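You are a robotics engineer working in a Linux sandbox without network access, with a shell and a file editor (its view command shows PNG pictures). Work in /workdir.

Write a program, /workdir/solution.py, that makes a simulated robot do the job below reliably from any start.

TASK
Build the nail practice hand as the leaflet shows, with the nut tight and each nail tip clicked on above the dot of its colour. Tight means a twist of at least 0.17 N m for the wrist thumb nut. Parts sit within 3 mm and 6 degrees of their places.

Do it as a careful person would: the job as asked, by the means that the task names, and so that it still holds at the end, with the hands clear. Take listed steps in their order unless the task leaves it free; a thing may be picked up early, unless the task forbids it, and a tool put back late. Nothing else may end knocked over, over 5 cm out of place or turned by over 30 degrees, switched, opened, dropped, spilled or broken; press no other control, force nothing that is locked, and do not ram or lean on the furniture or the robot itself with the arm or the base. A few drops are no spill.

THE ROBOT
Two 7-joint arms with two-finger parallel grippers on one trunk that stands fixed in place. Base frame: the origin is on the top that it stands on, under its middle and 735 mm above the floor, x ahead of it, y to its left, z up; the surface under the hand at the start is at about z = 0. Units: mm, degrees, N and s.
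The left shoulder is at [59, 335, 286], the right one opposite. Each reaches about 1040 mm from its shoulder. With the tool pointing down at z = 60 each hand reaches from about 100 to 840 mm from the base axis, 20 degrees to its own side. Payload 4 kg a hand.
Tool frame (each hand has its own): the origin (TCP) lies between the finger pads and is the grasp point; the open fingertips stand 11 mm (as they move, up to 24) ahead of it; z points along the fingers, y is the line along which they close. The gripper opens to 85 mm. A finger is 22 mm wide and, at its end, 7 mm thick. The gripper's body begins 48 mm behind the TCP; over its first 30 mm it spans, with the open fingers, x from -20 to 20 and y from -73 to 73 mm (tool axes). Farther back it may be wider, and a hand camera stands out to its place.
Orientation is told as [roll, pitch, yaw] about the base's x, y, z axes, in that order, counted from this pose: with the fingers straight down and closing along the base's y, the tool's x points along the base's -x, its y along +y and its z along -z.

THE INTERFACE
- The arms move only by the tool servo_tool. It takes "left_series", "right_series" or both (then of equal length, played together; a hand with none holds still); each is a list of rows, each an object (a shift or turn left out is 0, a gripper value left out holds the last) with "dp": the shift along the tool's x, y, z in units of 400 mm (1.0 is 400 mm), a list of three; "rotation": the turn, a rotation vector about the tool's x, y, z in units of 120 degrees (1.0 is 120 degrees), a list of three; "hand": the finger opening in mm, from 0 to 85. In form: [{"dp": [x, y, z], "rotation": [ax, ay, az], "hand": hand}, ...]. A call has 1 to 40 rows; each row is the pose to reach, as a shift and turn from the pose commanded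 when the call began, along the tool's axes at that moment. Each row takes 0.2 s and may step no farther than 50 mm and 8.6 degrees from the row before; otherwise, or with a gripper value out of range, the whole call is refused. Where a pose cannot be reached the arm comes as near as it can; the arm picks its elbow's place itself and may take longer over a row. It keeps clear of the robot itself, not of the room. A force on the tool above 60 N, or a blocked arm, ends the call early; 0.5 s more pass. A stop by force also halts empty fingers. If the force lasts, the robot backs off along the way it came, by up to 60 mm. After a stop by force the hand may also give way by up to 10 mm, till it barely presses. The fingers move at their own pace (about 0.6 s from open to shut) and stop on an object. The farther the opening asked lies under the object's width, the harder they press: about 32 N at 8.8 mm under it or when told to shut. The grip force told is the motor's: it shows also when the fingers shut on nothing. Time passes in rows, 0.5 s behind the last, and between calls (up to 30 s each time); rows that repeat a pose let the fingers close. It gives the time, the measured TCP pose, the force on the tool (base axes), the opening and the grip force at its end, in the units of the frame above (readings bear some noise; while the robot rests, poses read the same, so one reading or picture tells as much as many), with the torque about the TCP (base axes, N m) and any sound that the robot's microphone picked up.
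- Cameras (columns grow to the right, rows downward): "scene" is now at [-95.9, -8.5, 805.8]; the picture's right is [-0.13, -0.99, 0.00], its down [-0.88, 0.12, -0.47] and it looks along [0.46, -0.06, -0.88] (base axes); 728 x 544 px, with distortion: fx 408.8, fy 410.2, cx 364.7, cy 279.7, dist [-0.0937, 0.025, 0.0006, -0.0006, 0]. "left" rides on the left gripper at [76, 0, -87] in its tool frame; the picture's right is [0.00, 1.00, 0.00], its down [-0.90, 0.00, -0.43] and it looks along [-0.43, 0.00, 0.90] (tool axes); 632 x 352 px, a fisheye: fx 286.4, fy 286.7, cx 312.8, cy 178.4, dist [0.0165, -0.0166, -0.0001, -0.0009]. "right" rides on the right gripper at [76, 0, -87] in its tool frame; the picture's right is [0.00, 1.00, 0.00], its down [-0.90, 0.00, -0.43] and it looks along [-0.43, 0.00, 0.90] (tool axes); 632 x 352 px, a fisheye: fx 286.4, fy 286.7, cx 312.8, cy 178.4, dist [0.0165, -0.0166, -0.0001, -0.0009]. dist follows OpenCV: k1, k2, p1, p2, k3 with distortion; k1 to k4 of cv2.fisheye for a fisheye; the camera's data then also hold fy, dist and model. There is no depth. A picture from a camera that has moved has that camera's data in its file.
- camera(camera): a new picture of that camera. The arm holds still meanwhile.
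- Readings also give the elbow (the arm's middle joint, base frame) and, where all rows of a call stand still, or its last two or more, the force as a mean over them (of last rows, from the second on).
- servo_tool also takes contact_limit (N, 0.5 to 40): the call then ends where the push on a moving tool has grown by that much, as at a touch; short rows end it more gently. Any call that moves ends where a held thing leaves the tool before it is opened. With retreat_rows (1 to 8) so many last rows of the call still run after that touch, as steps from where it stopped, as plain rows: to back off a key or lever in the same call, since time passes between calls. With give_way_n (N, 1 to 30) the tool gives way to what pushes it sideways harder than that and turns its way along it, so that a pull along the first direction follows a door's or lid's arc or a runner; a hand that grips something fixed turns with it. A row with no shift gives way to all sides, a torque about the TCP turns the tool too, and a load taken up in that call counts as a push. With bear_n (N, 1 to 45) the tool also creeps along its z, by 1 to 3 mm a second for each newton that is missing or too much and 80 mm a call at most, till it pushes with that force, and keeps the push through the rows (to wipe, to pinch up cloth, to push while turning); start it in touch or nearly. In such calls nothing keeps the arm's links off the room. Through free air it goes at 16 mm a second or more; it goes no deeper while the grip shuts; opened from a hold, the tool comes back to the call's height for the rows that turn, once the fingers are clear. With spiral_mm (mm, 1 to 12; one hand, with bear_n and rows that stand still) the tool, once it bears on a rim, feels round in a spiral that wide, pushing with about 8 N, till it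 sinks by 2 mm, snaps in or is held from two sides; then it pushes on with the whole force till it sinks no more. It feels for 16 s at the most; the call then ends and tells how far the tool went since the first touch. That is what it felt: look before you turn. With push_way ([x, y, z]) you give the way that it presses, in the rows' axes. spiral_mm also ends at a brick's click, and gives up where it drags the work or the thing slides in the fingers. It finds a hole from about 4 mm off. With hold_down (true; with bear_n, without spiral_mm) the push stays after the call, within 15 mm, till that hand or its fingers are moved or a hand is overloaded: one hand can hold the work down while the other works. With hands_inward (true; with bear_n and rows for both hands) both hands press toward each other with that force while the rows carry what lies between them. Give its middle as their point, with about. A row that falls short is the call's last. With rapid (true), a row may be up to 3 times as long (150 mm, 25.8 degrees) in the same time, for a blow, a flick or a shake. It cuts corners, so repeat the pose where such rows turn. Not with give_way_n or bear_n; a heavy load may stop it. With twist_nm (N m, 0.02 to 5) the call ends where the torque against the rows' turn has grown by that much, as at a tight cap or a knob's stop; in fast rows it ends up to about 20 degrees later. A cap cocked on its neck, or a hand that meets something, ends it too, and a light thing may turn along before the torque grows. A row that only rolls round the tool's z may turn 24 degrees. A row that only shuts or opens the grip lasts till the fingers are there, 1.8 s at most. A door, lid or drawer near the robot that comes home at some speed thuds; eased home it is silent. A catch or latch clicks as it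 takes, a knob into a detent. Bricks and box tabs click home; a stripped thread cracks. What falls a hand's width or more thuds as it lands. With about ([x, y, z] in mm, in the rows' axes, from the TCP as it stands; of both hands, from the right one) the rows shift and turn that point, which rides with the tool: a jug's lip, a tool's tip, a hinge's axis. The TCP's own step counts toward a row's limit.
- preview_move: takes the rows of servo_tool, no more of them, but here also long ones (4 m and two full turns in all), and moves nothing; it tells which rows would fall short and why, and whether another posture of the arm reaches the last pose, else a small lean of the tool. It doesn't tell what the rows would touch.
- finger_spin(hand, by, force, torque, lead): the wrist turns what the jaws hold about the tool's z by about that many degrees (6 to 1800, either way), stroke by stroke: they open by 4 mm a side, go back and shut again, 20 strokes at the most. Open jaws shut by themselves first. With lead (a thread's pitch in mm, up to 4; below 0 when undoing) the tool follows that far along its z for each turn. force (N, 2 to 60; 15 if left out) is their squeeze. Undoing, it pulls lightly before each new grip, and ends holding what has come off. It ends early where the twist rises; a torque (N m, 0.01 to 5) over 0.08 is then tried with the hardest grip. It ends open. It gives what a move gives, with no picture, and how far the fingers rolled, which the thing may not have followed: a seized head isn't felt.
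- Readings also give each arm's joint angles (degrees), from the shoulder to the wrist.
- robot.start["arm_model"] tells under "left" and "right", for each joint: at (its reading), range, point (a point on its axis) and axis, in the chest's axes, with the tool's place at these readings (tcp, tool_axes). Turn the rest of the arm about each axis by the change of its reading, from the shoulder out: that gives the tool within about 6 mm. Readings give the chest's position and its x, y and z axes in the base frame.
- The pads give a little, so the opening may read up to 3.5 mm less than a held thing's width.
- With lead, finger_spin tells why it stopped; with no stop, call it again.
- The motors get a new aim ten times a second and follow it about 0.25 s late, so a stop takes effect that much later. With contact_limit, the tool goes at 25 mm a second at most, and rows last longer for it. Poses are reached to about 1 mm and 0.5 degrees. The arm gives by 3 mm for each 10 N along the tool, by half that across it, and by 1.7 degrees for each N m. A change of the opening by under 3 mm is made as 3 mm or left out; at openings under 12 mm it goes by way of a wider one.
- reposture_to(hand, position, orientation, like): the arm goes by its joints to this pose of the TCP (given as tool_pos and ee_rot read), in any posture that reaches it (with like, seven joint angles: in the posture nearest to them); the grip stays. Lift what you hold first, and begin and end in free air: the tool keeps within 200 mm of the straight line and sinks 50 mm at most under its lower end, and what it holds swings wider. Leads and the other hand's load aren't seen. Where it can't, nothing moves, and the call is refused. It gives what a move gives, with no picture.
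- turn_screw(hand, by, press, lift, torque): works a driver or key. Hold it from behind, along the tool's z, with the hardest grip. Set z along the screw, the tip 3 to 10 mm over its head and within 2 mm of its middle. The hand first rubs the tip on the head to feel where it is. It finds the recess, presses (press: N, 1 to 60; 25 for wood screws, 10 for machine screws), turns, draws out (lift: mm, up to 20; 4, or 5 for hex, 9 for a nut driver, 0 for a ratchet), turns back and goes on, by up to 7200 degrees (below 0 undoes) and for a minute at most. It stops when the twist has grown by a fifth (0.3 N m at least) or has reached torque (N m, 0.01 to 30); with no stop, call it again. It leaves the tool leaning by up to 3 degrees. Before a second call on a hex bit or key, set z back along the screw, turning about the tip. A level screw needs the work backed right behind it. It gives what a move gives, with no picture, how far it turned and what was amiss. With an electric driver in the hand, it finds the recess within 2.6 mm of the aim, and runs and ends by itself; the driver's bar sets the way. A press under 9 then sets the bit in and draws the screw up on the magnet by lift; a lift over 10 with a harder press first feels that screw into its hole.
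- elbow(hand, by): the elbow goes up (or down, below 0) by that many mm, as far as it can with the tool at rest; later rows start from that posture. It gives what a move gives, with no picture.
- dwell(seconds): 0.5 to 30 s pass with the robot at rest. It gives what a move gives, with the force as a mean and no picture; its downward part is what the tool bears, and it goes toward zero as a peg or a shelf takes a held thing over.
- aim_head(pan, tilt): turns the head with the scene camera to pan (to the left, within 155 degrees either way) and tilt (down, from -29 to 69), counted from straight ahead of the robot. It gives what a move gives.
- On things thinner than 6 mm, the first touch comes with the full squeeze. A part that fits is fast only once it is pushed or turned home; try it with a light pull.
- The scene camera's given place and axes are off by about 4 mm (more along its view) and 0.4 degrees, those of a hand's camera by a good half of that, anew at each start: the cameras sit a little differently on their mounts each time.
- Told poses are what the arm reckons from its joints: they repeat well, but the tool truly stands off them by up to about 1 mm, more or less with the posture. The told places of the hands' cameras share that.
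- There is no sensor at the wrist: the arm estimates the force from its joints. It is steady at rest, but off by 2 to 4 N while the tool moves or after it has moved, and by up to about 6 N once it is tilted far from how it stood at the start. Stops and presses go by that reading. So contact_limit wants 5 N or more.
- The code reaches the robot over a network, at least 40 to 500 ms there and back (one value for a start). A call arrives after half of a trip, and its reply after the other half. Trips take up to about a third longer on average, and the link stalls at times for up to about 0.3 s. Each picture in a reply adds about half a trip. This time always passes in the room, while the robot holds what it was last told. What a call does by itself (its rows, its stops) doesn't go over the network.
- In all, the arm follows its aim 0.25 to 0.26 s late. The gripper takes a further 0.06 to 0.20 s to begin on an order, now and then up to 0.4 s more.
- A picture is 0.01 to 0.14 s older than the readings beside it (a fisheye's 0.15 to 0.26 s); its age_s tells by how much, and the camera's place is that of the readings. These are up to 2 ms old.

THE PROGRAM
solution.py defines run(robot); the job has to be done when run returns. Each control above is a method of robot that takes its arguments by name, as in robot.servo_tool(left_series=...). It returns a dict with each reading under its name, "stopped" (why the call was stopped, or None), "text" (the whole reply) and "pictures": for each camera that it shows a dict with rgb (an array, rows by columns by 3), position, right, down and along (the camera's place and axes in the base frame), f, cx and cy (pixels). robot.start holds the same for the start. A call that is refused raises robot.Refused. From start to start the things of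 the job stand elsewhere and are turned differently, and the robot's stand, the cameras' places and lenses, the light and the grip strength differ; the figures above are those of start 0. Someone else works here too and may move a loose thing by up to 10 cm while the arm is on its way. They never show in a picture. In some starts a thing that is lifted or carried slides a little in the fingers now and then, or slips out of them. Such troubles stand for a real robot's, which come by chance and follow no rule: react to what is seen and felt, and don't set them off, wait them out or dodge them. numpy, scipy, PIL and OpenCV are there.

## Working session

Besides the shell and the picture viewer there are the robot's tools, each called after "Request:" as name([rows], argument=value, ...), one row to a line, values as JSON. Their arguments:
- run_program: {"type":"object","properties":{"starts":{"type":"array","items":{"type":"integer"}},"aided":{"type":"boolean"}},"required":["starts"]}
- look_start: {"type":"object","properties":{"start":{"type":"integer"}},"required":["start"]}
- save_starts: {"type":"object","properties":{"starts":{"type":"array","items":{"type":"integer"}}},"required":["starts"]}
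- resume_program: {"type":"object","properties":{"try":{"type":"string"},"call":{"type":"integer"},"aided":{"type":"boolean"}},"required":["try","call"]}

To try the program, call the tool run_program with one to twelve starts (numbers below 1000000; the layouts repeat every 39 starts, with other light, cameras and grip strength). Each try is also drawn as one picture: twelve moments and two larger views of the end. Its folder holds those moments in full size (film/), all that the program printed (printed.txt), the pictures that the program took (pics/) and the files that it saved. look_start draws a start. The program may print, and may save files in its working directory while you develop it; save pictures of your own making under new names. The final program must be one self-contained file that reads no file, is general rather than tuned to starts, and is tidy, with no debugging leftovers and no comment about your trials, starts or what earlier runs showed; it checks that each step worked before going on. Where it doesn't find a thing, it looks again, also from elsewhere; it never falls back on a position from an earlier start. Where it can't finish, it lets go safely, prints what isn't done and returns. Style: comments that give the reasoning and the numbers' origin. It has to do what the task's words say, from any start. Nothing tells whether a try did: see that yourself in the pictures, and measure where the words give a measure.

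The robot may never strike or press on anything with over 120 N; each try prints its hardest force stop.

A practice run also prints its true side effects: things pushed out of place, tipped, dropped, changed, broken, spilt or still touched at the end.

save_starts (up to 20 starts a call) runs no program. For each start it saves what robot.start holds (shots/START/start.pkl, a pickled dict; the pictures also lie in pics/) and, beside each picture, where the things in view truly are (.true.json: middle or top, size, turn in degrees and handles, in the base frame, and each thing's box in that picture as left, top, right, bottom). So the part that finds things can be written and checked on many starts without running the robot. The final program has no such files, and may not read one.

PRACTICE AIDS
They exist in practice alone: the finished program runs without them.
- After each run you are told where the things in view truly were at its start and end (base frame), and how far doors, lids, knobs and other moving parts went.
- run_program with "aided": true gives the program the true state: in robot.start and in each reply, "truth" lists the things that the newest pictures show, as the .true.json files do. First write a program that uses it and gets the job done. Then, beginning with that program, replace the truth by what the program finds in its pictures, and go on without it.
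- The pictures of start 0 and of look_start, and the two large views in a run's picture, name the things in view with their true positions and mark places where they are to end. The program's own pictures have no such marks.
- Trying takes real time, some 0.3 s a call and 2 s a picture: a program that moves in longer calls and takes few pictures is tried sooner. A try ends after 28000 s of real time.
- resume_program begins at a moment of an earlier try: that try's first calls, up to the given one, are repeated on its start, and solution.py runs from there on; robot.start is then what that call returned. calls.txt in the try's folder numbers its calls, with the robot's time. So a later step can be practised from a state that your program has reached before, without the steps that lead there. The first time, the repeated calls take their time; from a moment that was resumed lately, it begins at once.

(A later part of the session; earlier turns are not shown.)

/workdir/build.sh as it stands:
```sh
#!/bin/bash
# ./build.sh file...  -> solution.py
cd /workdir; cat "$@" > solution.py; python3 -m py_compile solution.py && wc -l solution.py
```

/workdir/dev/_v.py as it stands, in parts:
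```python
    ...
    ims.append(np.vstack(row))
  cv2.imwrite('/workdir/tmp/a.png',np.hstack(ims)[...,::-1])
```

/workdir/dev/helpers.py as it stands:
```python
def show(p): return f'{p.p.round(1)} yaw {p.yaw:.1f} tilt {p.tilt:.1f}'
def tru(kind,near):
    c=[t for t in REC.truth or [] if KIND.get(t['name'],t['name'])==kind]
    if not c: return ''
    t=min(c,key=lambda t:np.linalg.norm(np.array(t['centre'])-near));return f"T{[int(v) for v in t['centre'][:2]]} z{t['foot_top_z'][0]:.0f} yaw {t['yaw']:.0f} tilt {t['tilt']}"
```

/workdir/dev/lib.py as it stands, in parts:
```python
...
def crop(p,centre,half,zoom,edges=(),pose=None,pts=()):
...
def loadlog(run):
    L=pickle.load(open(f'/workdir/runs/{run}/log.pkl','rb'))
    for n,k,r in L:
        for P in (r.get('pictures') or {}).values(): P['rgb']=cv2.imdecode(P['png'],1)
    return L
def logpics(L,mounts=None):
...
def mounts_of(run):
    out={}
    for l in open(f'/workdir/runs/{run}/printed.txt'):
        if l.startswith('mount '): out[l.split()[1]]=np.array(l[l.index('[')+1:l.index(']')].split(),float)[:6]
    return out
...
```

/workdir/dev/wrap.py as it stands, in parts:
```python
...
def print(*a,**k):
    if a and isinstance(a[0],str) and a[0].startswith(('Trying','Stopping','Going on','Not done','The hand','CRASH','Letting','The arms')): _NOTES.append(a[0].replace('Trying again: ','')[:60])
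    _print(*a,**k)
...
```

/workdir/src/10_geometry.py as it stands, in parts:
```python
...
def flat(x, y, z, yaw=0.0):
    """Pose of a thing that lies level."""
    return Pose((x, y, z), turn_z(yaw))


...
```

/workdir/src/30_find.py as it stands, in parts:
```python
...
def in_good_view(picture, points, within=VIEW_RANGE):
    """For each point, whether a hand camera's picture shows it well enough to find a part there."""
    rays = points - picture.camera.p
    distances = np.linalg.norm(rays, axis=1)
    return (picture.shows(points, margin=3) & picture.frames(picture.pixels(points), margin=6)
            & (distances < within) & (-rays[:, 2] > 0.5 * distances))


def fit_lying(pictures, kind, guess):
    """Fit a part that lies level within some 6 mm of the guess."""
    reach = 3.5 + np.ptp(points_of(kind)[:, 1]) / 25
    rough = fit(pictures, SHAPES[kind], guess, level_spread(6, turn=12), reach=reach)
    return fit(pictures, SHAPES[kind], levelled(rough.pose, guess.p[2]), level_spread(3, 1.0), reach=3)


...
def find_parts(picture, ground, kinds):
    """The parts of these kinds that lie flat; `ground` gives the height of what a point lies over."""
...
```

```bash
cd /workdir; sed -n 236,275p runs/057_start88/printed.txt | cut -c1-230; cat src/75_mount.py
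```

```text
  sits white tip [ 1.1 -0.5  2.  -0.   0.   0.7] 0.81 1.00 T[134, 125] z37 yaw -73 tilt 0 wanted [133.2 126.7  36.3] yaw -72.6 tilt 0.0 True
== pink tip 446
-- slide pink tip [('left', [156.0, 0.0])] [248.9  15.2   4.5] yaw 156.4 tilt 0.0 446
  stock [('purple tip', [267.0, -258.0], 0.94), ('pink tip', [236.0, 15.0], 0.91), ('teal tip', [198.0, -222.0], 0.91)] dropped []
  ways 0.762 0.362
  located pink tip [235.6  14.9   4.3] yaw 156.3 tilt 0.0 0.98 1.00 0.22 T[236, 15] z4 yaw 157 tilt 0
  colour {'red tip': 2.0, 'pink tip': 0.7}
  pressed [ 0.5 -0.7 -0.7 -0.1 -0.1 -0. ] [ 0.2 -0.5  4.9]
  slid [13.3  0.3  0.   0.   0.   0.1] [-2.2 -0.3  4.1]
  stock [('teal tip', [198.0, -223.0], 0.93), ('pink tip', [249.0, 16.0], 0.9)] dropped []
  now [248.9  15.2   4.3] yaw 156.4 tilt 0.0 T[249, 16] z4 yaw 157 tilt 0
-- mount pink tip [('right', [67.0, 0.0])] None 465
  stock [('pink tip', [249.0, 16.0], 0.91)] dropped []
  ways 0.630 0.322
  located pink tip [249.   16.2   4. ] yaw 156.9 tilt 0.0 0.95 1.00 0.32 T[249, 16] z4 yaw 157 tilt 0
  colour {'pink tip': 0.7}
  at grip [-0.2  0.1 -0.2 -0.1 -0.2  0. ] [0.5 0.5 0.3]
  [478] servo_tool stopped in row 3 (right hand): the force on the tool passed its limit at 60 N (the readings are from after the stop); the commanded pose is now the measured one
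  ground -0.0 [ 0.1 -1.   2. ] 4.0
  gripped 14.0 26.8 [ 0.4 -0.8  0.  -0.   0.   0. ] 0.80
  rest [201.1 163.4   0.3] yaw -93.5 tilt 0.0 0.94 0.60 T[201, 163] z0 yaw -94 tilt 0
  base long finger [ 0.8  0.8  0.   0.   0.  -0.1] 0.93 0.51 T[157, 168] z26 yaw -88 tilt 0 [156.5 168.5  26.3] yaw -87.7 tilt 0.0
  in hand [ 0.5 -0.6  0. ] [ 0.  -0.   0.3] 0.87 0.49 0.43 [113.5 165.5  70.3] yaw -87.2 tilt 0.1 T[114, 165] z70 yaw -87 tilt 0
  in hand [ 0.5 -0.8  0. ] [-0.  -0.2  0.6] 0.86 0.51 0.44 [113.6 165.3  70.3] yaw -86.9 tilt 0.2 T[114, 165] z70 yaw -87 tilt 0
  gauge [-0.2  0.2  2.8 -0.1  0.  -0. ] [0.1 0.6 0. ] 0.86
  [494] servo_tool heard: snap
  touch [-0.4 -0.1 -1.2 -0.1  0.2 -0. ] [-1.7 -1.2  1.9] 1
  rest [201.  163.6  -0.2] yaw -93.5 tilt 0.0 0.95 0.56 T[201, 163] z0 yaw -94 tilt 0
  sits pink tip [-1.3  0.5  1.8  0.  -0.  -0.9] 0.81 1.00 T[113, 166] z37 yaw -88 tilt 0 wanted [113.  166.2  36.3] yaw -87.6 tilt 0.0 True
== purple tip 498
-- carry purple tip [('left', [-143.0, 0.0])] [ 318.5 -173.8    4. ] yaw 120.0 tilt 0.0 498
  stock [('purple tip', [267.0, -258.0], 0.96)] dropped []
  ways 0.292 0.681
  located purple tip [ 266.9 -257.8   -0.1] yaw -58.4 tilt 0.0 0.96 1.00 0.28 T[267, -258] z0 yaw -58 tilt 0
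  colour {'purple tip': 0.2}
Planning anew: the purple tip lies otherwise than planned for.
-- mount purple tip [('right', [32.0, -10.0])] None 509
  stock [('teal tip', [199.0, -223.0], 0.94), ('purple tip', [268.0, -258.0], 0.94)] dropped []
  ways 0.691 0.503
  located purple tip [ 267.7 -257.8   -0.8] yaw -58.8 tilt 0.0 0.97 1.00 0.28 T[267, -258] z0 yaw -58 tilt 0


# --------------------------------------------------------------------------
# Putting the parts on
# --------------------------------------------------------------------------
NUT_LEAD_IN = 6.5  # a nut that is only set on the stud stands this much over its seat
TIP_PERCHED = 1.8  # on the tenon's top a tip stands this much higher than with the tenon in its socket
PINCH_PUSH, PINCH_SINK = 26.0, 2.0  # a tip clicks within 1 mm; with more it is sliding up between the pads
RING_PLAY = 3.0  # on its peg a finger's ring is seen up to 2 mm aside; one that has jumped, 4 mm or more
NUT_TWIST = 0.24  # N m: the 0.17 asked for, and room for the error of the wrist's estimate


def seats_for(tips):
    """All seats in the leaflet's order; `tips` are the kinds of tip from the thumb to the little finger."""
    holes, middle = np.c_[PIN_HOLES[::-1], (0, 0)], np.zeros((1, 3))
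    palm = Seat("palm", PALM_ON_REST, None, holes, STUD_TOP - REST_TOP)
    fingers = [Seat(kind, PALM_ON_REST * flat(*peg, LEDGE, direction) * flat(*-ring_of(kind)), palm,
                    np.array([ring_of(kind), tenon_of(kind)]), PEG_TOP - LEDGE) for kind, peg, direction, _ in DIGITS]
    back = Seat("back", PALM_ON_REST.raised(BLOCK_TOP), None, holes, STUD_TOP - REST_TOP - BLOCK_TOP)
    nut = Seat("nut", back.pose * flat(*PIN_HOLES[1], BACK_TOP), back, middle, back.depth - BACK_TOP)
    nails = [Seat(tip, finger.pose * flat(0, tenon_of(finger.kind)[1] - SOCKET, NAIL_BED), finger, middle, 3.0)
             for tip, finger in zip(tips, fingers)]
    # The jaws need room beside a finger, so those that have the least between their neighbours go first.
    return [palm, *(fingers[k] for k in (4, 1, 0, 3, 2)), back, nut, *nails]


def sight_seat(cell, arm, hover, seat):
    """(true pose of the seat, the pictures). The hand ends at `hover`."""
    pictures = cell.two_views(arm, hover, (cell.rest * seat.pose).out(seat.focus))
    rest = cell.confirm_rest(pictures)
    target = rest * seat.pose
    if seat.base:  # on their pins and in their cradles the parts have about a millimetre of play
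        base, anchor = rest * seat.base.pose, target.out(seat.focus[0])
        found = cell.measure(pictures, seat.base, base, level_spread(1.5, turn=2.0), reach=4)
        print("  base", seat.base.kind, base.step_to(found.pose), f"{found.match:.2f} {found.seen:.2f}", tru(seat.base.kind, base.p), show(found.pose))  # DEV
        if found.match < 0.35:
            raise Trouble(f"the {seat.base.kind} is not in its place")
        target = target.shifted(found.pose.out(base.into(anchor)) - anchor)
    if seat.kind == "nut":  # it has the least play of all
        stud = fit(pictures, SHAPES["stud"], target, level_spread(1.5, 0.05, 0.05), reach=2.5)
        print("  stud", target.step_to(stud.pose)[:2], f"{stud.match:.2f} {stud.seen:.2f}")  # DEV
        target = stud.pose if stud.match > 0.5 else target
    return target, pictures


def aim_at(cell, arm, seat):
    """Hover over the seat, and measure both it and the held part. Gives (true pose of the seat, the pictures)."""
    target = cell.rest * seat.pose
    target, pictures = sight_seat(cell, arm, levelled(target, CARRY_HEIGHT) * arm.held.pose.inverse(), seat)
    if in_hand(arm, pictures[-1]) < 0.3:
        raise Trouble(f"the {seat.kind} has shifted in the jaws")
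    return target, pictures


def offsets_round(radius):
    """Sideways offsets to try in turn when a part misses its peg."""
    return [np.zeros(3)] + [radius * ring * toward(angle + 45 * ring) for ring in (1, 2) for angle in (0, 180, 90, 270)]


def set_on(cell, arm, seat):
    """Lower the held part onto its pins, peg or stud, and let go."""
    proud = NUT_LEAD_IN + 1 if seat.kind == "nut" else 0.0
    for offset in [np.zeros(3)] + offsets_round(1.1):
        target = aim_at(cell, arm, seat)[0]
        tool = target.shifted(offset) * arm.held.pose.inverse()
        arm.line(tool.raised(seat.depth + 4), rest=1)
        free = arm.force  # DEV
        short = lower(arm, tool.raised(proud - 2.5)) - 2.5
        print("  down", round(short, 1), tool.step_to(arm.pose), arm.force - free, arm.reading("ft_torque"))  # DEV
        if short < (1.8 if seat.kind == "nut" else 4.5):  # a part that misses its pin stays 8 mm or more too high
            let_go(arm, 7.0)
            return withdraw(arm)
        arm.line(arm.aim.raised(seat.depth + 6))
    raise Trouble(f"the {seat.kind} doesn't go on")


def set_on_back(cell, part, holds, seat):
    """Carry the back with both hands, and steer it down over the stud and the guide pin by sight."""
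    clamp = Clamp(cell, part, holds)
    hover = carry_poses(part.pose, cell.rest * seat.pose)[-1] * holds[0].tool
    target = sight_seat(cell, holds[0].arm, hover, seat)[0]  # first, for the back will hide the pins

    def steer(height, offset):
        """Gives how much higher the back ends than it should."""
        clamp.move(levelled(target.shifted(offset), height) * clamp.sight()[0].inverse() * clamp.frame, step=3.0)
        return clamp.sight()[0].p[2] - height

    try:
        clamp.take()
        clamp.carry(target)
        cell.confirm_rest([clamp.sight()[1]])
        for offset in offsets_round(1.3)[:5]:
            steer(CARRY_HEIGHT - 4, offset)
            # The jaws end level with the back's underside, so it drops the last 4 mm onto the palm.
            if all(steer(height, offset) < 3.5 for height in (STUD_TOP - 7, GUIDE_TOP - 5)):
                return clamp.open()
            clamp.move(clamp.frame.raised(CARRY_HEIGHT - clamp.frame.p[2]), step=6.0)
        raise Trouble("the back doesn't go onto its pins")
    except Outdated:
        raise
    except Trouble:
        for hold in holds:
            hold.arm.setbacks.append((target * hold.tool).R)
        if holds[0].arm.held:
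            clamp.put_back()
        raise


def gauge_tip(arm, target, pictures):
    """Measure the held tip to 0.3 mm, half the socket's play, and end touching the tenon.

    Seen aslant, each millimetre of error in its height makes 0.7 mm in its place. Heights are felt much better
    than seen, so the tip first touches the tenon's top, beside the socket on purpose.
    """
    hover, beside = arm.pose, target.shifted(5 * target.R[:, 1]) * arm.held.pose.inverse()
    arm.line(beside.raised(6), rest=2)
    arm.line(beside, step=2.0, rest=2, pressing=True)
    solids, guess = SHAPES[arm.held.kind], (hover * arm.held.pose).raised(TIP_PERCHED - (arm.pose.p[2] - beside.p[2]))
    views = [pictures[-1].without(solids).showing(picture) for picture in pictures]  # against two backgrounds
    found = fit(views, solids, guess, [1.5, 0.6, 0.02, 0.1, 0.1, 0.1], reach=2, axes=turn_z(hover.yaw))
    print("  gauge", beside.step_to(arm.pose), guess.step_to(found.pose)[:3] @ target.R, f"{found.match:.2f}")  # DEV
    arm.held.pose = hover.inverse() * found.pose


def find_tenon(cell, arm, target):
    """Touch the finger here and there till the held tip sinks over the tenon. Gives whether it has."""
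    snaps, heights = cell.snaps, [TIP_PERCHED]
    for offset in [*offsets_round(1.2), 3.5 * target.R[:, 1]]:
        tool, touched = target.shifted(offset) * arm.held.pose.inverse(), arm.pose
        arm.line(touched.raised(4), rest=1)
        if cell.snaps > snaps:  # it clicked at the last moment, and would take the whole hand along
            arm.line(touched, rest=1, pressing=True)
            return True
        # A socket that lingers on the tenon's edge can flick the finger off its peg, so it passes there in one row.
        arm.line(tool.raised(16), rest=2)
        free = arm.force  # DEV
        arm.line(tool.raised(np.median(heights) - 3.5), rest=2, pressing=True)
        heights.append(arm.pose.p[2] - tool.p[2])
        print("  touch", tool.step_to(arm.pose), arm.force - free, cell.snaps - snaps)  # DEV
        if cell.snaps > snaps or heights[-1] < np.clip(max(heights) - 1.1, 0.5, 1.6):
            return True
    return False


def set_on_tip(cell, arm, seat):
    """Find the tenon with the tip's socket, push the tip home and let go."""
    target, pictures = aim_at(cell, arm, seat)
    snaps, unloaded = cell.snaps, arm.force
    gauge_tip(arm, target, pictures)
    if cell.snaps == snaps and not find_tenon(cell, arm, target):
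        arm.held.pose, cell.taken_from = arm.held.pose * HALF_TURN, cell.taken_from * HALF_TURN
        arm.held.either_way = False
        raise Trouble(f"the {seat.kind} finds no tenon, and may be the wrong way round")
    if cell.snaps == snaps:
        push(cell, arm, unloaded, PINCH_PUSH, PINCH_SINK)
    let_go(arm, 7.0)
    withdraw(arm)
    seat.fast = cell.snaps > snaps


def bears_tip(picture, kind, pose):
    """A bare finger's end has much the outline of a nail tip, so the colour has to tell."""
    top = tip_colour(picture, pose)
    if kind != "white tip":
        return colour_gaps(top)[kind] < 1.25
    skin = np.median(picture.colours(picture.pixels(pose.out(circle(0, 22, 2, 2.5, 8)))[None])[0], 0)
    top, skin = ((colour - colour.mean()) / colour.max() for colour in (top, skin))
    return np.linalg.norm(top - skin) > 0.5 * np.linalg.norm(skin)


def sits(cell, seat, pictures):
    """The part's true pose if it is seen at its seat, else None."""
    pose = cell.confirm_rest(pictures) * seat.pose
    heights = (0, NUT_LEAD_IN) if seat.kind == "nut" else (0, 5) if seat.kind == "back" else (0,)
    found = best_of(cell.measure(pictures, seat, pose.raised(height), level_spread(2, 1.5, 3), reach=3) for height in heights)
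    if seat.kind in TIPS:  # till it has clicked, it can turn by some 10 degrees on its tenon
        found = cell.measure(pictures, seat, found.pose, level_spread(1.5, 1.0, 10), reach=2.5)
    print("  sits", seat.kind, pose.step_to(found.pose), f"{found.match:.2f} {found.seen:.2f}", tru(seat.kind, found.pose.p), "wanted", show(pose), seat.kind in TIPS and bears_tip(pictures[-1], seat.kind, found.pose))  # DEV
    too_high = found.pose.p[2] - pose.p[2] > max(heights) + 3.2  # seated parts are seen up to 2.3 mm high
    if found.match < 0.42 or too_high or differ(found.pose, pose, *((6, 20) if seat.kind in TIPS else (3, 6))):
        return None
    return found.pose if seat.kind not in TIPS or bears_tip(pictures[-1], seat.kind, found.pose) else None


def approach_seated(cell, seat, holds, opening):
    """Hover over a part that is on its seat, with the easiest of the holds. Gives (that hold, the part's true pose)."""
    pose = cell.rest * seat.pose
    holds = usable(cell, seat, pose, holds, margin=0.3)
    if not holds:
        raise Trouble(f"no arm gets at the {seat.kind} on the hand")
    hold = holds[0]
    pose = sits(cell, seat, cell.two_views(hold.arm, (pose * hold.tool).raised(HOVER), pose.out(seat.focus), opening))
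    if pose is None:
        raise Trouble(f"the {seat.kind} is not on its seat")
    return hold, levelled(pose)


def tighten(cell, seat):
    """Spin the nut down its 6 turns of thread, 1 mm each, till the twist is reached."""
    hold, pose = approach_seated(cell, seat, [hold for hold in pinches(cell, "nut") if hold.mounts], 35.0)
    arm, tool = hold.arm, pose * hold.tool
    if lower(arm, tool) > 1.5:
        raise Trouble("the jaws don't get down beside the nut")
    for _ in range(6):
        reply = arm.command("finger_spin", by=1800, force=20, torque=NUT_TWIST, lead=1.0)
        print("  spin", arm.pose.p, arm.force, tool.p)  # DEV
        if reply["stopped"]:
            break
    arm.set_jaws(max(arm.opening, 32))
    withdraw(arm)
    pose = sits(cell, seat, [cell.photo(arm)])
    if "torque asked for" not in (reply["stopped"] or "") or pose is None or pose.p[2] > seat.pose.p[2] + 3:
        raise Trouble(f"the nut is not tight: {reply['stopped']}")


def set_on_anew(cell, seat):
    """Take a tip off its finger again, and set it on once more."""
    hold, pose = approach_seated(cell, seat, [hold for hold in pinches(cell, seat.kind) if hold.mounts], 23.0)
    if lower(hold.arm, pose * hold.tool) > 1.5:
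        raise Trouble(f"the jaws don't get down beside the {seat.kind}")
    cell.built.remove(seat)
    cell.loose.append(Part(seat.kind, pose, either_way=False))
    grasp(cell, cell.loose[-1], hold)
    set_on_tip(cell, hold.arm, seat)
    cell.built.append(seat)


def press_home(cell, seat):
    """Press a tip that has not clicked in the jaws; a push fit takes 45 N at the most."""
    for tries_left in (2, 1, 0):
        hold, pose = approach_seated(cell, seat, presses(cell, seat.kind), 0.0)
        if not (tries_left and differ(pose, cell.rest * seat.pose, 2.5, 3.5)):
            break
        set_on_anew(cell, seat)  # for it would click on as askew as it sits
        if seat.fast:
            return
    snaps = cell.snaps
    arm, tool = hold.arm, pose * hold.tool
    lower(arm, tool.raised(4))
    push(cell, arm, arm.force, 46.0)
    arm.line(tool.raised(HOVER), step=10.0, rest=1)
    if cell.snaps == snaps:
        raise Trouble(f"the {seat.kind} doesn't click on")


def ring_offset(cell, seat, pictures):
    """(how far the ring of a finger under the back lies sideways of its peg, the finger's true pose)."""
    pose = cell.confirm_rest(pictures) * seat.pose
    found = cell.measure(pictures, seat, pose, level_spread(2, 1.5, 3), reach=3)
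    print("  ring", seat.kind, pose.into(found.pose.out(ring_of(seat.kind)))[0].round(1), f"{found.match:.2f} {found.seen:.2f}")  # DEV
    return abs(pose.into(found.pose.out(ring_of(seat.kind)))[0]), found.pose


def ease_back(cell, seat):
    """Pinch a finger whose ring has jumped aside, and bring it to its seat. Gives whether it is there."""
    pose = cell.rest * seat.pose
    holds = usable(cell, seat, pose, pinches(cell, seat.kind), margin=0.3)
    if not holds:
        return False
    hold, arm, opening = holds[0], holds[0].arm, holds[0].width + 7
    pictures = cell.two_views(arm, (pose * hold.tool).raised(HOVER), pose.out(seat.focus), opening)
    offset, found = ring_offset(cell, seat, pictures)
    # With 9 mm or more it is right off the peg, and must not be forced.
    if RING_PLAY < offset < 9 and lower(arm, levelled(found, pose.p[2]) * hold.tool) < 1.5:
        arm.line(cell.rest * seat.pose * hold.tool, step=1.0, rest=3, opening=max(hold.width - 15, 0), pressing=True)
        print("  eased", arm.aim.step_to(arm.pose), arm.force, arm.opening)  # DEV
        arm.set_jaws(opening)
    withdraw(arm)
    return ring_offset(cell, seat, [cell.photo(arm)])[0] < RING_PLAY
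```

```bash
cd /workdir/dev; export OMP_NUM_THREADS=1 OPENBLAS_NUM_THREADS=1; cat > _b.py <<'E'
from lib import *
run='057_start88'
L=loadlog(run)
for i in range(474,483):
    n,k,r=L[i]
    if n=='servo_tool':
        print(i,[(np.round(np.array(x['dp'])*400,1).tolist(),x.get('hand')) for x in k['right_series']][-4:],{a:b for a,b in k.items() if 'series' not in a})
        print('   ',r['right_tool_pos'],r['right_ee_rot'],r['right_contact_force'],r['right_opening'],r['right_joint angles'],r['stopped'])
E
python3 _b.py | cut -c1-260; cat ../src/40_arm.py
```

```text
474 [([0.2, 0.1, -0.0], None), ([0.2, 0.1, -0.0], None)] {}
    [249.3, 14.3, 69.1] [0.2, 0.0, -113.6] [-0.4, 0.2, -0.4] 28.4 [50.4, 33.2, -15.0, 114.8, 15.2, 33.8, -9.3] None
476 [([0.3, -0.3, 12.1], None), ([0.5, -0.5, 24.3], None)] {'contact_limit': 14.0}
    [248.5, 15.1, 44.9] [0.2, 0.0, -113.1] [0.1, 0.1, 0.0] 28.4 [51.6, 36.2, -13.6, 115.8, 16.6, 29.9, -10.3] None
477 [([0.0, 0.0, 9.6], None), ([0.0, 0.0, 12.9], None), ([0.1, 0.0, 16.1], None), ([0.1, 0.0, 16.1], None)] {'contact_limit': 8.0}
    [248.4, 15.3, 28.5] [0.2, 0.0, -113.1] [0.5, 0.5, 0.3] 28.4 [52.5, 38.3, -12.5, 116.2, 17.5, 27.2, -11.0] None
478 [([0.0, 0.0, 1.7], None), ([0.0, 0.1, 3.4], None), ([0.0, 0.1, 3.4], None)] {}
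    [250.0, 16.2, 27.4] [-0.2, -0.2, -113.1] [0.1, -1.0, 2.0] 28.4 [51.8, 38.7, -12.9, 115.7, 17.2, 27.7, -10.4] stopped in row 3 (right hand): the force on the tool passed its limit at 60 N (the readings are from after the stop); the commanded pose is now the
479 [([-1.4, -0.9, -1.3], None), ([-1.4, -0.9, -1.3], None), ([-1.4, -0.9, -1.3], None)] {}
    [248.2, 14.9, 28.5] [0.2, 0.1, -113.1] [0.8, -0.6, 1.5] 28.4 [52.5, 38.2, -12.4, 116.4, 17.5, 26.9, -11.1] None
480 [([0.0, 0.0, 0.0], 0.0), ([0.0, 0.0, 0.0], 0.0), ([0.0, 0.0, 0.0], 0.0)] {}
    [248.2, 15.1, 28.8] [0.2, 0.1, -113.1] [0.8, -0.8, 1.4] 14.0 [52.5, 38.2, -12.4, 116.4, 17.5, 27.0, -11.1] None
482 [([0.0, 0.0, -10.0], None), ([0.0, 0.0, -20.0], None), ([0.0, 0.0, -30.0], None), ([0.0, 0.0, -40.0], None)] {}
    [247.8, 15.1, 69.2] [0.2, 0.1, -113.1] [-0.1, 0.1, 0.4] 14.0 [50.5, 33.1, -15.2, 115.0, 15.3, 33.7, -9.2] None
# --------------------------------------------------------------------------
# The arms: reach, clearance and moves
# --------------------------------------------------------------------------
SIDES = {"left": 1, "right": -1}
SHOULDER = np.array([60.0, 330.0, 285.7])  # the left one; these lengths are those of arm_model
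UPPER_ARM, FOREARM, WRIST_TO_TCP = 420.8, 314.3, 309.5
JOINT_RANGE = np.array([175, 126, 175, 145, 175, 117, 175])
# Shoulder to wrist: the elbow's stops allow 243 to 735 mm; the rest is room for corrections.
NEAREST, FARTHEST = 256.0, 724.0
SWIVELS = np.arange(-45.0, 61.0, 7.5)  # of the elbow round the shoulder-wrist line, outward from on top
CAMERA_ON_TOOL = np.array([76.0, 0.0, -87.0])
JAW_WIDTH, JAW_THICK, WIDE_OPEN = 22.0, 7.0, 85.0
SIDE_LIMIT = 790.0  # no part of an arm goes farther sideways: a wall may stand at the table's end
FURNITURE_TOP = 330.0  # a counter beside the table, with what stands on it
PARK_HEIGHT = 430.0
SWEEP_STEP = np.array([36.0, 4.0, 36.0, 7.0, 7.0, 7.0])  # about one row's worth of each number of `to_sweep`


def fingertip_reach(opening):
    """How far the fingertips stand ahead of the TCP (measured by touching the table)."""
    return np.interp(opening, [0, 15, 25, 40, 60, 74, 85], [24.0, 24.0, 23.6, 22.3, 18.5, 14.6, 10.6])


@functools.cache
def jaw_points(opening):
    """Points all over the lower parts of both jaws."""
    tip = fingertip_reach(opening)
    return np.array([(x, side * (opening / 2 + depth * (JAW_THICK + 0.15 * up + 0.8 * max(up - 39, 0))), tip - up)
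                     for x in np.linspace(-JAW_WIDTH / 2, JAW_WIDTH / 2, 7) for side in (1, -1)
                     for depth in (0, 0.5, 1) for up in (0, 4, 9, 15, 22, 30, 39, 48, 57)])


def gripper_balls(opening):
    """Balls (x, y, z, radius) that cover the two jaws behind their pads, the gripper, its cameras and the wrist."""
    y = opening / 2 + 10
    return np.array([(0, y, -15, 17), (0, -y, -15, 17), (0, 50, -58, 25), (0, -50, -58, 25),
                     (0, 46, -90, 24), (0, -46, -90, 24), (0, 0, -100, 42), (-38, 0, -140, 26),
                     (82, 0, -105, 27), (65, 25, -155, 35), (65, -25, -155, 35),
                     (0, 0, -170, 50), (0, 0, -235, 50), (0, 0, -300, 52)], float)


def shoulder_of(side):
    return SHOULDER * (1, SIDES[side], 1)


def wrist_of(tool):
    return tool.p - WRIST_TO_TCP * tool.R[:, 2]


def spin_of(side, tool):
    """How far the hand's camera is turned from pointing away from the shoulder; mostly the last joint's doing."""
    return wrap(tool.yaw + 180 - bearing(wrist_of(tool) - shoulder_of(side)))


def balls_gap(first, second):
    return (cdist(first[:, :3], second[:, :3]) - first[:, 3:] - second[:, 3]).min()


def best_posture(side, tool):
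    """(discomfort, joint angles, elbow) of the easiest posture for a tool pose, or None.

    The links' small sideways offsets are left out, which is good to a degree or two.
    """
    sign, shoulder, wrist = SIDES[side], shoulder_of(side), wrist_of(tool)
    span = np.linalg.norm(wrist - shoulder)
    if not NEAREST <= span <= FARTHEST:
        return None
    axis = (wrist - shoulder) / span
    along = (UPPER_ARM ** 2 - FOREARM ** 2 + span ** 2) / (2 * span)
    # An upper arm that passes the vertical leaves the shoulder's joints half a turn round.
    outward = np.degrees(np.arccos(axis[2]) - np.arccos(along / UPPER_ARM))
    if outward < 4:
        return None
    top = UP - axis[2] * axis
    top /= np.linalg.norm(top) + 1e-9
    swivel = np.radians(SWIVELS)[:, None]
    elbows = shoulder + along * axis + np.sqrt(UPPER_ARM ** 2 - along ** 2) * (
        np.cos(swivel) * top + np.sin(swivel) * sign * np.cross(top, axis))
    # Each pair of joints points the next link; the later links are then told in that link's axes.
    links = np.stack([elbows - shoulder, wrist - elbows, np.tile(tool.R[:, 2], (len(elbows), 1)),
                      np.tile(-tool.R[:, 0], (len(elbows), 1))])
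    joints = []
    for k in range(3):
        x, y, z = links[..., 0], links[..., 1], links[..., 2]
        swing, bend = np.arctan2(y[k], x[k]), np.arctan2(np.hypot(x[k], y[k]), z[k])
        if k == 2:  # a nearly straight wrist bends the other way rather than swing half round
            other_way = (np.abs(swing) > np.pi / 2) & (bend < np.radians(45))
            swing, bend = np.where(other_way, swing - np.sign(swing) * np.pi, swing), np.where(other_way, -bend, bend)
        x, y = np.cos(swing) * x + np.sin(swing) * y, np.cos(swing) * y - np.sin(swing) * x
        links = np.stack([np.cos(bend) * x - np.sin(bend) * z, y, np.cos(bend) * z + np.sin(bend) * x], -1)
        joints += [swing * (sign if k else -sign), bend]
    joints.append(sign * np.arctan2(links[3, :, 1], links[3, :, 0]))
    joints = np.degrees(joints).T
    room = JOINT_RANGE - np.abs(joints)
    cost = (np.abs(SWIVELS - 12) / 15 + np.maximum(25 - room[:, [0, 2, 4, 6]], 0).sum(1) / 5
            + np.maximum(10 - room[:, 5], 0) / 2 + np.maximum(15 - np.abs(joints[:, 5]), 0) / 8)
    cost[room[:, [0, 1, 2, 4, 5, 6]].min(1) < 4] = np.inf
    cost[np.abs(sign * joints[:, 6] + spin_of(side, tool)) > 180] = np.inf  # wound up by more than half a turn
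    k = np.argmin(cost)
    if np.isinf(cost[k]):
        return None
    strain = (max(span - 690, 0) + max(290 - span, 0)) / 10 + max(14 - outward, 0) / 4 + max(15 - joints[k, 5], 0) / 3
    return cost[k] + strain, joints[k], elbows[k]


def to_sweep(side, tool, joints):
    """A pose as the wrist's radius, bearing and height round the shoulder, and the hand's roll, pitch and spin.

    Straight lines in these numbers keep the wrist within reach, and the last joint off its stops:
    it can't turn right round, so it tells which whole turn the spin is counted in.
    """
    wrist = wrist_of(tool) - shoulder_of(side)
    roll, pitch, yaw = Rotation.from_matrix(tool.R @ FINGERS_DOWN).as_euler("xyz", degrees=True)
    spin = -SIDES[side] * joints[6]
    spin += wrap(yaw + 180 - bearing(wrist) - spin)
    return np.array([np.hypot(*wrist[:2]), bearing(wrist), wrist[2], roll, pitch, spin])


def from_sweep(side, place):
    radius, direction, height, roll, pitch, spin = place
    axes = Rotation.from_euler("xyz", (roll, pitch, direction + spin - 180), degrees=True).as_matrix() @ FINGERS_DOWN
    return Pose(shoulder_of(side) + radius * toward(direction) + height * UP + WRIST_TO_TCP * axes[:, 2], axes)


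def connect(first, last, is_free):
    """Places from the first to the last with free legs between them, or None.

    Where the straight way is blocked, paths grow at random from both ends till two of them meet.
    """
    chance, paths = np.random.default_rng(0), ([[first]], [[last]])
    head, tail = [first], [last]
    for k in range(1500):
        if is_free(head[-1], tail[0]):
            places = head + tail
            for place in places[1:-1]:  # cut the corners that can be cut
                at = next(i for i, each in enumerate(places) if each is place)
                if is_free(places[at - 1], places[at + 1]):
                    del places[at]
            return places
        own, others = paths[k % 2], paths[1 - k % 2]
        path = own[chance.integers(len(own))]
        place = path[-1] + SWEEP_STEP * (chance.normal(0, (2, 2, 2, 0.3, 1.5, 4)) + (0, 0, 1, 0, 0, 0))
        if is_free(path[-1], place) if own is paths[0] else is_free(place, path[-1]):
            own.append(path + [place])
            nearest = min(others, key=lambda other: np.linalg.norm((other[-1] - place) / SWEEP_STEP))
            head, tail = (own[-1], nearest[::-1]) if own is paths[0] else (nearest, own[-1][::-1])
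    return None


class Arm:
    """One arm.

    Rows count from the commanded pose, which is never told, and each move ends some 0.25 mm off it
    at random. So `aim` keeps a reckoning of it that leans on the readings only bit by bit.
    """

    def __init__(self, cell, side):
        self.cell, self.robot, self.side = cell, cell.robot, side
        self.aim = self.pose
        self.mount = np.zeros(6)  # the hand camera's true place and turn against the told ones
        self.glare = 0.0  # how much of its recent pictures was overexposed; from a third on, parts get hard to tell
        self.held, self.grip = None, 0.0
        self.setbacks = []  # tool axes with which something has gone wrong, so that a retry prefers others
        # High and out to its own side, it is clear of the other arm and of the head's view.
        place = shoulder_of(side) + 450 * toward(30 * SIDES[side])
        self.parking = tool_pose((*place[:2], PARK_HEIGHT), -60 * SIDES[side])
        self.parked_bulk = self.bulk(self.parking, best_posture(side, self.parking)[2], WIDE_OPEN)

    def reading(self, name):
        return np.array(self.cell.readings[f"{self.side}_{name}"], float)

    @property
    def pose(self):
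        turn = Rotation.from_euler("xyz", self.reading("ee_rot"), degrees=True).as_matrix()
        return Pose(self.reading("tool_pos"), turn @ FINGERS_DOWN)

    @property
    def force(self):
        return self.reading("contact_force")

    @property
    def opening(self):
        return float(self.reading("opening"))

    def bulk(self, tool, elbow, opening):
        """Balls (x, y, z, radius) that cover the hand and then the arm's two long links."""
        hand, wrist, shoulder = gripper_balls(opening), wrist_of(tool), shoulder_of(self.side)
        links = [wrist + (elbow - wrist) * k / 4 for k in (1, 2, 3, 4)]
        links += [elbow + (shoulder - elbow) * k / 5 for k in (1, 2, 3)]
        return np.c_[np.vstack([tool.out(hand[:, :3]), links]), np.r_[hand[:, 3], [60.0] * 3, [72.0] * 4]]

    def discomfort(self, tool, opening=WIDE_OPEN, margin=8.0, beside=None):
        """How awkward a pose is; infinite where it is out of reach, or too near a thing or the other arm.

        That arm is taken to be parked, unless `beside` gives its bulk.
        """
        posture = best_posture(self.side, tool)
        if posture is None:
            return np.inf
        balls, shoulder = self.bulk(tool, posture[2], opening), shoulder_of(self.side)
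        hand, body = balls[:-7], balls[2:]
        gap = min((self.cell.distance_to_room(balls[:, :3], self.side) - balls[:, 3]).min(),
                  (self.cell.distance_to_work(body[:, :3]) - body[:, 3]).min(),
                  (post_distance(hand[:, :3], shoulder[:2], 52.0, shoulder[2] + 50) - hand[:, 3]).min(),
                  balls_gap(balls, self.cell.other_than(self).parked_bulk if beside is None else beside))
        if gap < margin:
            return np.inf
        setbacks = sum(np.abs(tool.R - axes).max() < 0.1 for axes in self.setbacks)
        return posture[0] + max(30 - gap, 0) / 10 + 6 * setbacks + 25 * max(self.glare - 0.33, 0)

    def rows(self, poses, opening=None):
        steps = [self.aim.inverse() * pose for pose in poses]
        return [{"dp": list(step.p / 400.0), **({} if opening is None else {"hand": float(opening)}),
                 "rotation": list(Rotation.from_matrix(step.R).as_rotvec(degrees=True) / 120.0)} for step in steps]

    def follow(self, poses, opening=None, pressing=False, **options):
        """Go through the poses, one row each. Gives the reason for a stop, or None."""
        stopped = self.cell.call("servo_tool", **{f"{self.side}_series": self.rows(poses, opening)}, **options)["stopped"]
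        off = poses[-1].step_to(self.pose)
        if stopped:
            self.aim = self.pose
        elif pressing:  # the arm gives way, so the reading says nothing of the aim
            self.aim = poses[-1]
        else:
            fell_short = np.linalg.norm(off[:3]) > 2.5 or np.linalg.norm(off[3:]) > 1.5
            self.aim = poses[-1].nudged(off if fell_short else 0.35 * off)
        if self.held and (self.opening < self.grip - 3 or "left the tool" in (stopped or "")):
            kind, self.held = self.held.kind, None
            self.cell.last_seen[kind] = self.pose.p
            self.cell.astray.add(kind)
            raise Trouble(f"the {kind} has slipped out of the jaws")
        return stopped

    def line(self, goal, step=40.0, rest=0, **options):
        """A straight move in rows of at most `step` mm and 7 degrees, then `rest` rows of standing still."""
        return self.follow(between(self.aim, goal, step, most=40 - rest) + [goal] * rest, **options)

    def command(self, name, **arguments):
        """Any other control that moves this arm."""
        reply = self.cell.call(name, hand=self.side, **arguments)
        self.aim = self.pose
        return reply

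    def set_jaws(self, opening):
        if abs(self.opening - opening) > 1.5:
            self.follow([self.aim] * 3, opening=opening, pressing=True)

    def front(self, tool, *openings):
        """Points of the jaws and of what they hold."""
        points = [jaw_points(opening) for opening in openings]
        points += [self.held.pose.out(points_of(self.held.kind))] if self.held else []
        return tool.out(np.vstack(points))

    def lowest(self, tool, *openings):
        return self.front(tool, *openings)[:, 2].min()

    def route(self, goal, opening):
        """Rows that lead to the goal clear of everything; None if there are none."""
        start, posture, other = self.aim, best_posture(self.side, goal), self.cell.other_than(self)
        if posture is None:
            return None
        beside = None if other.is_parked else other.bulk(other.pose, other.reading("elbow"), other.opening)

        def leg(first, last):
            if abs(last[5]) > max(abs(first[5]), 185):
                return None
            poses = []
            for place in np.linspace(first, last, int(np.linalg.norm((last - first) / SWEEP_STEP)) + 2):
                pose = from_sweep(self.side, place)
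                pose = pose.raised(max(self.cell.passing_height(pose.p) - self.lowest(pose, opening, self.opening), 0))
                # The ends may be tight, but in between there is room for the arm's cutting of corners.
                margin = min(3 + 0.15 * min(np.linalg.norm(pose.p - end.p) for end in (start, goal)), 20)
                if poses and (self.cell.distance_to_leaflet(self.front(pose, opening)).min() < 1.6 * margin
                              or np.isinf(self.discomfort(pose, opening, margin, beside))):
                    return None
                poses.append(pose)
            return poses

        places = connect(to_sweep(self.side, start, self.reading("joint angles")), to_sweep(self.side, goal, posture[1]), leg)
        if places is None:
            return None
        corners = [start, *itertools.chain(*(leg(a, b) for a, b in zip(places, places[1:]))), goal]
        return [row for a, b in zip(corners, corners[1:]) for row in between(a, b, 42.0, 8.0)]

    def travel(self, goal, opening=None):
        """Go anywhere. Gives whether the arm got there."""
        rows = self.route(goal, self.opening if opening is None else opening)
        if rows is None: print("NO ROUTE", self.side, self.pose.p, heading_and_lean(self.pose), goal.p, heading_and_lean(goal))  # DEV
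        if rows is None:
            return False
        while rows:  # in pieces, so that neither the hand nor the elbow strays far from the route
            count = next((max(k, 4) for k, row in enumerate(rows[:16]) if self.is_stretched(row)), 16)
            piece, rows = rows[:count], rows[count:]
            stopped = self.follow(piece, opening=opening)
            if stopped:
                raise Trouble(f"the {self.side} arm was stopped on its way: {stopped}")
            if np.linalg.norm(self.pose.p - piece[-1].p) > 15:
                print("STRAYED", self.side, self.pose.p, piece[-1].p, self.reading("joint angles"))  # DEV
                return False
            self.raise_elbow()
        self.line(goal, rest=1)
        off = self.pose.step_to(goal)
        return np.linalg.norm(off[:3]) < 5 and np.linalg.norm(off[3:]) < 3

    def is_stretched(self, tool):
        """Reaching so far, the elbow lies low over the leaflet, and it swings most as the hand turns."""
        wrist = wrist_of(tool)
        return np.linalg.norm(wrist - shoulder_of(self.side)) > 620 and wrist[2] < 520

    @property
    def is_twisted(self):
        """A wrist that passes near the straight may end bent the other way, and then its joints soon run out."""
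        return self.reading("joint angles")[5] < -45

    def raise_elbow(self):
        """The elbow drifts round the shoulder-wrist line as the hand turns; bring it back on top."""
        shoulder = shoulder_of(self.side)
        axis = wrist_of(self.pose) - shoulder
        axis /= np.linalg.norm(axis)
        out = self.reading("elbow") - shoulder
        out -= (out @ axis) * axis
        highest = np.linalg.norm(out) * np.hypot(axis[0], axis[1])
        swivel, sag = (30, 10) if self.is_stretched(self.pose) else (50, 40)
        if out[2] < np.cos(np.radians(swivel)) * highest and highest - out[2] > sag:
            print("elbow", self.side, self.reading("joint angles"))  # DEV
            self.command("elbow", by=0.97 * highest - out[2])
            print("  ->", self.reading("joint angles"))  # DEV

    @property
    def is_parked(self):
        return np.linalg.norm(self.pose.p - self.parking.p) < 20

    def rise(self):
        self.line(self.pose.raised(max(PARK_HEIGHT - self.pose.p[2], 0)))

    def park(self):
        """Stand aside, with the joints unwound."""
        if not self.is_parked and not any(self.travel(self.parking) for _ in range(2)):
            last = self.reading("joint angles")[6]
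            if abs(last) > 160:  # at its stop the last joint would end any move
                self.line(self.pose.raised(40) * flat(0, 0, 0, -45 * SIDES[self.side] * np.sign(last)))
            self.rise()
        joints = best_posture(self.side, self.parking)[1]
        angles = Rotation.from_matrix(self.parking.R @ FINGERS_DOWN).as_euler("xyz", degrees=True)
        for _ in range(3):  # the robot's own search for a way doesn't always succeed
            unwound = self.is_parked and np.abs(self.reading("joint angles") - joints).max() < 120
            # A move by the joints isn't checked against the room and may dip by 50 mm, so only up high.
            if unwound or self.pose.p[2] < FURNITURE_TOP + 50:
                break
            print("REPOSTURE", self.side, self.pose.p, self.reading("joint angles"))  # DEV
            with contextlib.suppress(Trouble):
                self.command("reposture_to", position=list(self.parking.p), orientation=list(angles), like=list(joints))
        if not self.is_parked:
            raise Trouble(f"the {self.side} arm finds no way out")
```

```bash
cd /workdir; for f in runs/0[3-5]*/printed.txt; do grep -B1 -A1 "passed its limit" $f | cut -c1-90 | tr '\n' '|' | sed "s#^#$(dirname $f | cut -d/ -f2) #; s/servo_tool stopped in//g; s/the force on the tool passed its limit//g" | cut -c1-260; grep -q "passed its limit" $f && echo; done | tail -20; cat runs/05*/printed.txt | grep "^  ground" | awk '{gsub(/[\[\]]/," "); print int($5/3)*3}' | sort -n | uniq -c | tr '\n' ';'
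```

```text
036_start49   at grip [ 0.4  0.6  0.1  0.3 -0.3 -0.3] [-0.3  0.3  1. ]|  [535]  row 3 (right hand):  a|  ground -0.6 [0.8 1.  0.3] 4.4|

057_start88   at grip [-0.2  0.1 -0.2 -0.1 -0.2  0. ] [0.5 0.5 0.3]|  [478]  row 3 (right hand):  a|  ground -0.0 [ 0.1 -1.   2. ] 4.0|

     10 0;     29 3;     31 6;     11 9;
```

```bash
cd /workdir; sed -n 15,84p runs/057_start80/printed.txt | grep -v "stock \[\] dropped \[\]" | cut -c1-170 | head -48; sed -n 312,364p runs/057_start80/printed.txt | grep -v "stock \[\] dropped \[\]" | cut -c1-150
```

```text
== palm 52
  tray green tray [834.6 -33.9  -0.5] yaw -0.0 tilt 0.0 0.82 0.84 T[835, -35] z0 yaw -180 tilt 0
  stock [('nut', [758.0, 106.0], 0.98), ('back', [898.0, -65.0], 0.93), ('palm', [769.0, -66.0], 0.86)] dropped []
  tray grey tray [269.7 -31.9  -5.2] yaw 0.1 tilt 0.0 0.97 0.81 T[270, -32] z0 yaw -180 tilt 0
  stock [('red tip', [382.0, 120.0], 0.98), ('finger', [358.0, -88.0], 0.97), ('long finger', [270.0, -65.0], 0.96), ('teal tip', [176.0, 29.0], 0.96), ('little finger', 
search pink tip 250 [270. -30.   0.] 706
  stock [('long finger', [270.0, -64.0], 0.97), ('little finger', [337.0, 24.0], 0.97), ('purple tip', [140.0, 174.0], 0.96), ('teal tip', [176.0, 29.0], 0.96), ('finger'
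search white tip 250 [360. -30.   0.] 621
  stock [('red tip', [382.0, 120.0], 0.97), ('little finger', [337.0, 23.0], 0.96), ('finger', [358.0, -88.0], 0.96), ('teal tip', [176.0, 29.0], 0.95), ('long finger', [
search white tip 250 [ 180. -120.    0.] 588
  tray grey tray [272.1 -29.3  -4.1] yaw 0.1 tilt 0.0 0.96 0.84 T[270, -32] z0 yaw -180 tilt 0
  stock [('long finger', [271.0, -64.0], 0.96), ('finger', [172.0, -57.0], 0.96), ('thumb', [228.0, -74.0], 0.95), ('teal tip', [177.0, 30.0], 0.95), ('finger', [359.0, -
search white tip 250 [480. -30.   0.] 556
  stock [('red tip', [382.0, 120.0], 0.97), ('finger', [357.0, -88.0], 0.91), ('thumb', [226.0, -75.0], 0.86), ('long finger', [269.0, -65.0], 0.86)] dropped []
search white tip 250 [120. 120.   0.] 505
  stock [('teal tip', [177.0, 28.0], 0.98), ('purple tip', [141.0, 172.0], 0.97), ('finger', [172.0, -59.0], 0.96), ('thumb', [228.0, -76.0], 0.94), ('long finger', [272.
search white tip 250 [390. 210.   0.] 458
  stock [('red tip', [382.0, 119.0], 0.97), ('teal tip', [175.0, 28.0], 0.97), ('little finger', [336.0, 21.0], 0.94), ('pink tip', [275.0, 33.0], 0.9)] dropped []
search white tip 250 [ 210. -270.    0.] 408
  stock [('thumb', [228.0, -75.0], 0.92), ('long finger', [271.0, -65.0], 0.89)] dropped []
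search white tip 250 [ 510. -150.    0.] 391
  stock [('finger', [356.0, -88.0], 0.81), ('long finger', [268.0, -63.0], 0.79)] dropped []
search white tip 250 [ 60. -60.   0.] 359
  stock [('purple tip', [143.0, 172.0], 0.95), ('finger', [173.0, -59.0], 0.95), ('thumb', [228.0, -77.0], 0.94), ('pink tip', [276.0, 32.0], 0.89), ('long finger', [272.
search white tip 250 [30. 60.  0.] 351
  stock [('teal tip', [177.0, 27.0], 0.96)] dropped []
search white tip 250 [240. 300.   0.] 343
  stock [('teal tip', [173.0, 26.0], 0.94), ('pink tip', [273.0, 31.0], 0.86)] dropped []
search white tip 250 [600. 210.   0.] 320
elbow left [  38.    54.9   45.2   60.4  -24.5   79.8 -101.8]
  -> [  31.8   51.7   28.9   60.   -11.5   77.2 -109.5]
  stock [('red tip', [381.0, 120.0], 0.97), ('nut', [757.0, 103.0], 0.89)] dropped []
search white tip 250 [150. 270.   0.] 269
elbow left [-41.2  45.3 -84.2 134.6  30.1  64.2 112.6]
  -> [-22.2  20.4 -44.2 135.    6.1  53.8 152.4]
  stock [('purple tip', [141.0, 171.0], 0.97), ('teal tip', [175.0, 25.0], 0.94)] dropped []
search white tip 250 [ 450. -180.    0.] 263
  stock [('pink tip', [276.0, 34.0], 0.9), ('finger', [357.0, -88.0], 0.9), ('little finger', [337.0, 24.0], 0.89)] dropped []
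search white tip 250 [750. -30.   0.] 261
  tray green tray [834.6 -35.9  -0. ] yaw -0.4 tilt 0.0 0.98 0.81 T[835, -35] z0 yaw -180 tilt 0
  stock [('back', [898.0, -68.0], 0.93), ('nut', [759.0, 105.0], 0.93), ('palm', [768.0, -67.0], 0.93)] dropped []
search white tip 250 [ 210. -360.    0.] 198
search white tip 250 [810. 150.   0.] 195
  stock [('nut', [757.0, 104.0], 0.86), ('palm', [766.0, -68.0], 0.86)] dropped []
search white tip 250 [ 780. -270.    0.] 160
search white tip 250 [570. 300.   0.] 113
  stock [('nut', [756.0, 103.0], 0.85)] dropped []
search white tip 250 [ 150. -360.    0.] 109
== white tip 693
search white tip 250 [270. -30.   0.] 706
  stock [('pink tip', [275.0, 34.0], 0.9)] dropped []
search white tip 250 [180.  30.   0.] 615
  stock [('teal tip', [177.0, 29.0], 0.98), ('pink tip', [275.0, 34.0], 0.89)] dropped []
search white tip 250 [390.   0.   0.] 566
search white tip 180 [270. -30.   0.] 706
  stock [('pink tip', [276.0, 35.0], 0.9)] dropped []
search white tip 180 [210.  30.   0.] 665
  stock [('teal tip', [177.0, 29.0], 0.96), ('pink tip', [275.0, 34.0], 0.89)] dropped []
search white tip 180 [ 300. -120.    0.] 638
search white tip 180 [390.  30.   0.] 623
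search white tip 180 [150.  30.   0.] 602
  stock [('teal tip', [177.0, 29.0], 0.96), ('pink tip', [275.0, 34.0], 0.88)] dropped []
search white tip 250 [ 90. 120.   0.] 518
  stock [('purple tip', [141.0, 172.0], 0.97), ('teal tip', [177.0, 28.0], 0.96)] dropped []
search white tip 250 [ 150. -240.    0.] 485
  stock [('teal tip', [177.0, 29.0], 0.93)] dropped []
search white tip 250 [360. 240.   0.] 452
  stock [('teal tip', [175.0, 27.0], 0.97), ('pink tip', [275.0, 33.0], 0.87)] dropped []
search white tip 250 [570.  30.   0.] 412
search white tip 250 [ 480. -150.    0.] 353
search white tip 250 [ 60. -30.   0.] 340
  stock [('purple tip', [141.0, 172.0], 0.93)] dropped []
search white tip 250 [210. 300.   0.] 334
  stock [('purple tip', [141.0, 172.0], 0.97), ('teal tip', [176.0, 26.0], 0.96)] dropped []
search white tip 250 [60. 30.  0.] 311
  stock [('purple tip', [141.0, 173.0], 0.96), ('teal tip', [177.0, 29.0], 0.96)] dropped []
search white tip 250 [570. 240.   0.] 304
search white tip 250 [ 210. -330.    0.] 275
search white tip 250 [750. -60.   0.] 269
  tray green tray [834.8 -36.   -0.1] yaw -0.4 tilt 0.0 0.98 0.89 T[835, -35] z0 yaw -180 tilt 0
search white tip 250 [750. 210.   0.] 207
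search white tip 250 [ 810. -270.    0.] 153
elbow right [ 26.7  57.   41.9  50.1 -29.7  72.4 -20.4]
  -> [ 22.8  55.1  30.2  49.7 -19.2  70.4 -25.1]
search white tip 250 [   0. -240.    0.] 120
search white tip 250 [ 540. -180.    0.] 118
search white tip 250 [  0. 240.   0.] 117
  stock [('white tip', [92.0, 83.0], 0.87)] dropped []
-- slide white tip [('right', [57.0, 0.0])] [ 92.8 106.4   0.2] yaw 57.4 tilt 0.0 809
```

```bash
cd /workdir/dev; export OMP_NUM_THREADS=1 OPENBLAS_NUM_THREADS=1; cat > _b.py <<'E'
from lib import *
run='057_start80'
L=loadlog(run); P=logpics(L,mounts_of(run))
ims=[]
for i,cam,p,t,read in P:
    if cam=='scene' or i>812: continue
    c=np.array([92,83,4.])
    if in_good_view(p,c[None],350)[0]:
        f=fit_lying([p],'white tip',flat(92,83,0,57)); g=fit_lying([p],'white tip',flat(92,83,0,237)); f=max(f,g,key=merit)
        ps=[q for q in find_parts(p,lambda p:0,['white tip'])]
        im=crop(p,c,40,200); cv2.putText(im,f"{i} {np.linalg.norm(c-p.camera.p):.0f} m{f.match:.2f} {len(ps)}",(2,14),0,0.5,(255,0,0),1); ims.append(im)
print(len(ims))
ims=ims[:18]
while len(ims)%6: ims.append(np.zeros_like(ims[0]))
cv2.imwrite('/workdir/tmp/a.png',np.vstack([np.hstack(ims[k:k+6]) for k in range(0,len(ims),6)])[...,::-1])
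E
python3 _b.py | cut -c1-400; cat ../mkr2.sh resume2.py
```

```text
12
#!/bin/bash
echo "COUNT=${1:-1}" > tmp/opts.py; ./build.sh src/[0-8]*.py dev/helpers.py dev/resume2.py tmp/opts.py dev/wrap.py


# ---- dev: resume just after a drop; what is built is read from the truth ----
_KIND={'palm piece':'palm','hand back piece':'back','wrist thumb nut':'nut','practice thumb':'thumb','practice finger':'finger','practice long finger':'long finger','practice little finger':'little finger',**{c+' nail tip':c+' tip' for c in('red','pink','purple','teal','white')}}
def prepare(cell):
    low = min(cell.arms, key=lambda arm: arm.pose.p[2]).pose.p
    for arm in cell.arms:
        arm.rise()
    survey(cell)
    T = cell.robot.camera(camera='scene')['truth']
    rest = next(flat(*t['centre'][:2], 0, t['yaw']) for t in T if t['name'] == 'practice hand rest')
    seats = seats_for(["red tip", "white tip", "pink tip", "purple tip", "teal tip"])
    cell.built = [s for s in seats if any(_KIND.get(t['name']) == s.kind and np.linalg.norm(np.array(t['centre'][:2]) - (rest * s.pose).p[:2]) < 5
                  and abs(t['foot_top_z'][0] - s.pose.p[2]) < 3 for t in T)]
    for s in cell.built: s.fast = True
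    todo = [s for s in seats if s not in cell.built]
    print('built', [s.kind for s in cell.built])
    for arm in cell.arms: calibrate(cell, arm)
    cell.seats = todo[:COUNT]
    cell.astray, cell.last_seen = {todo[0].kind}, {todo[0].kind: low}
```

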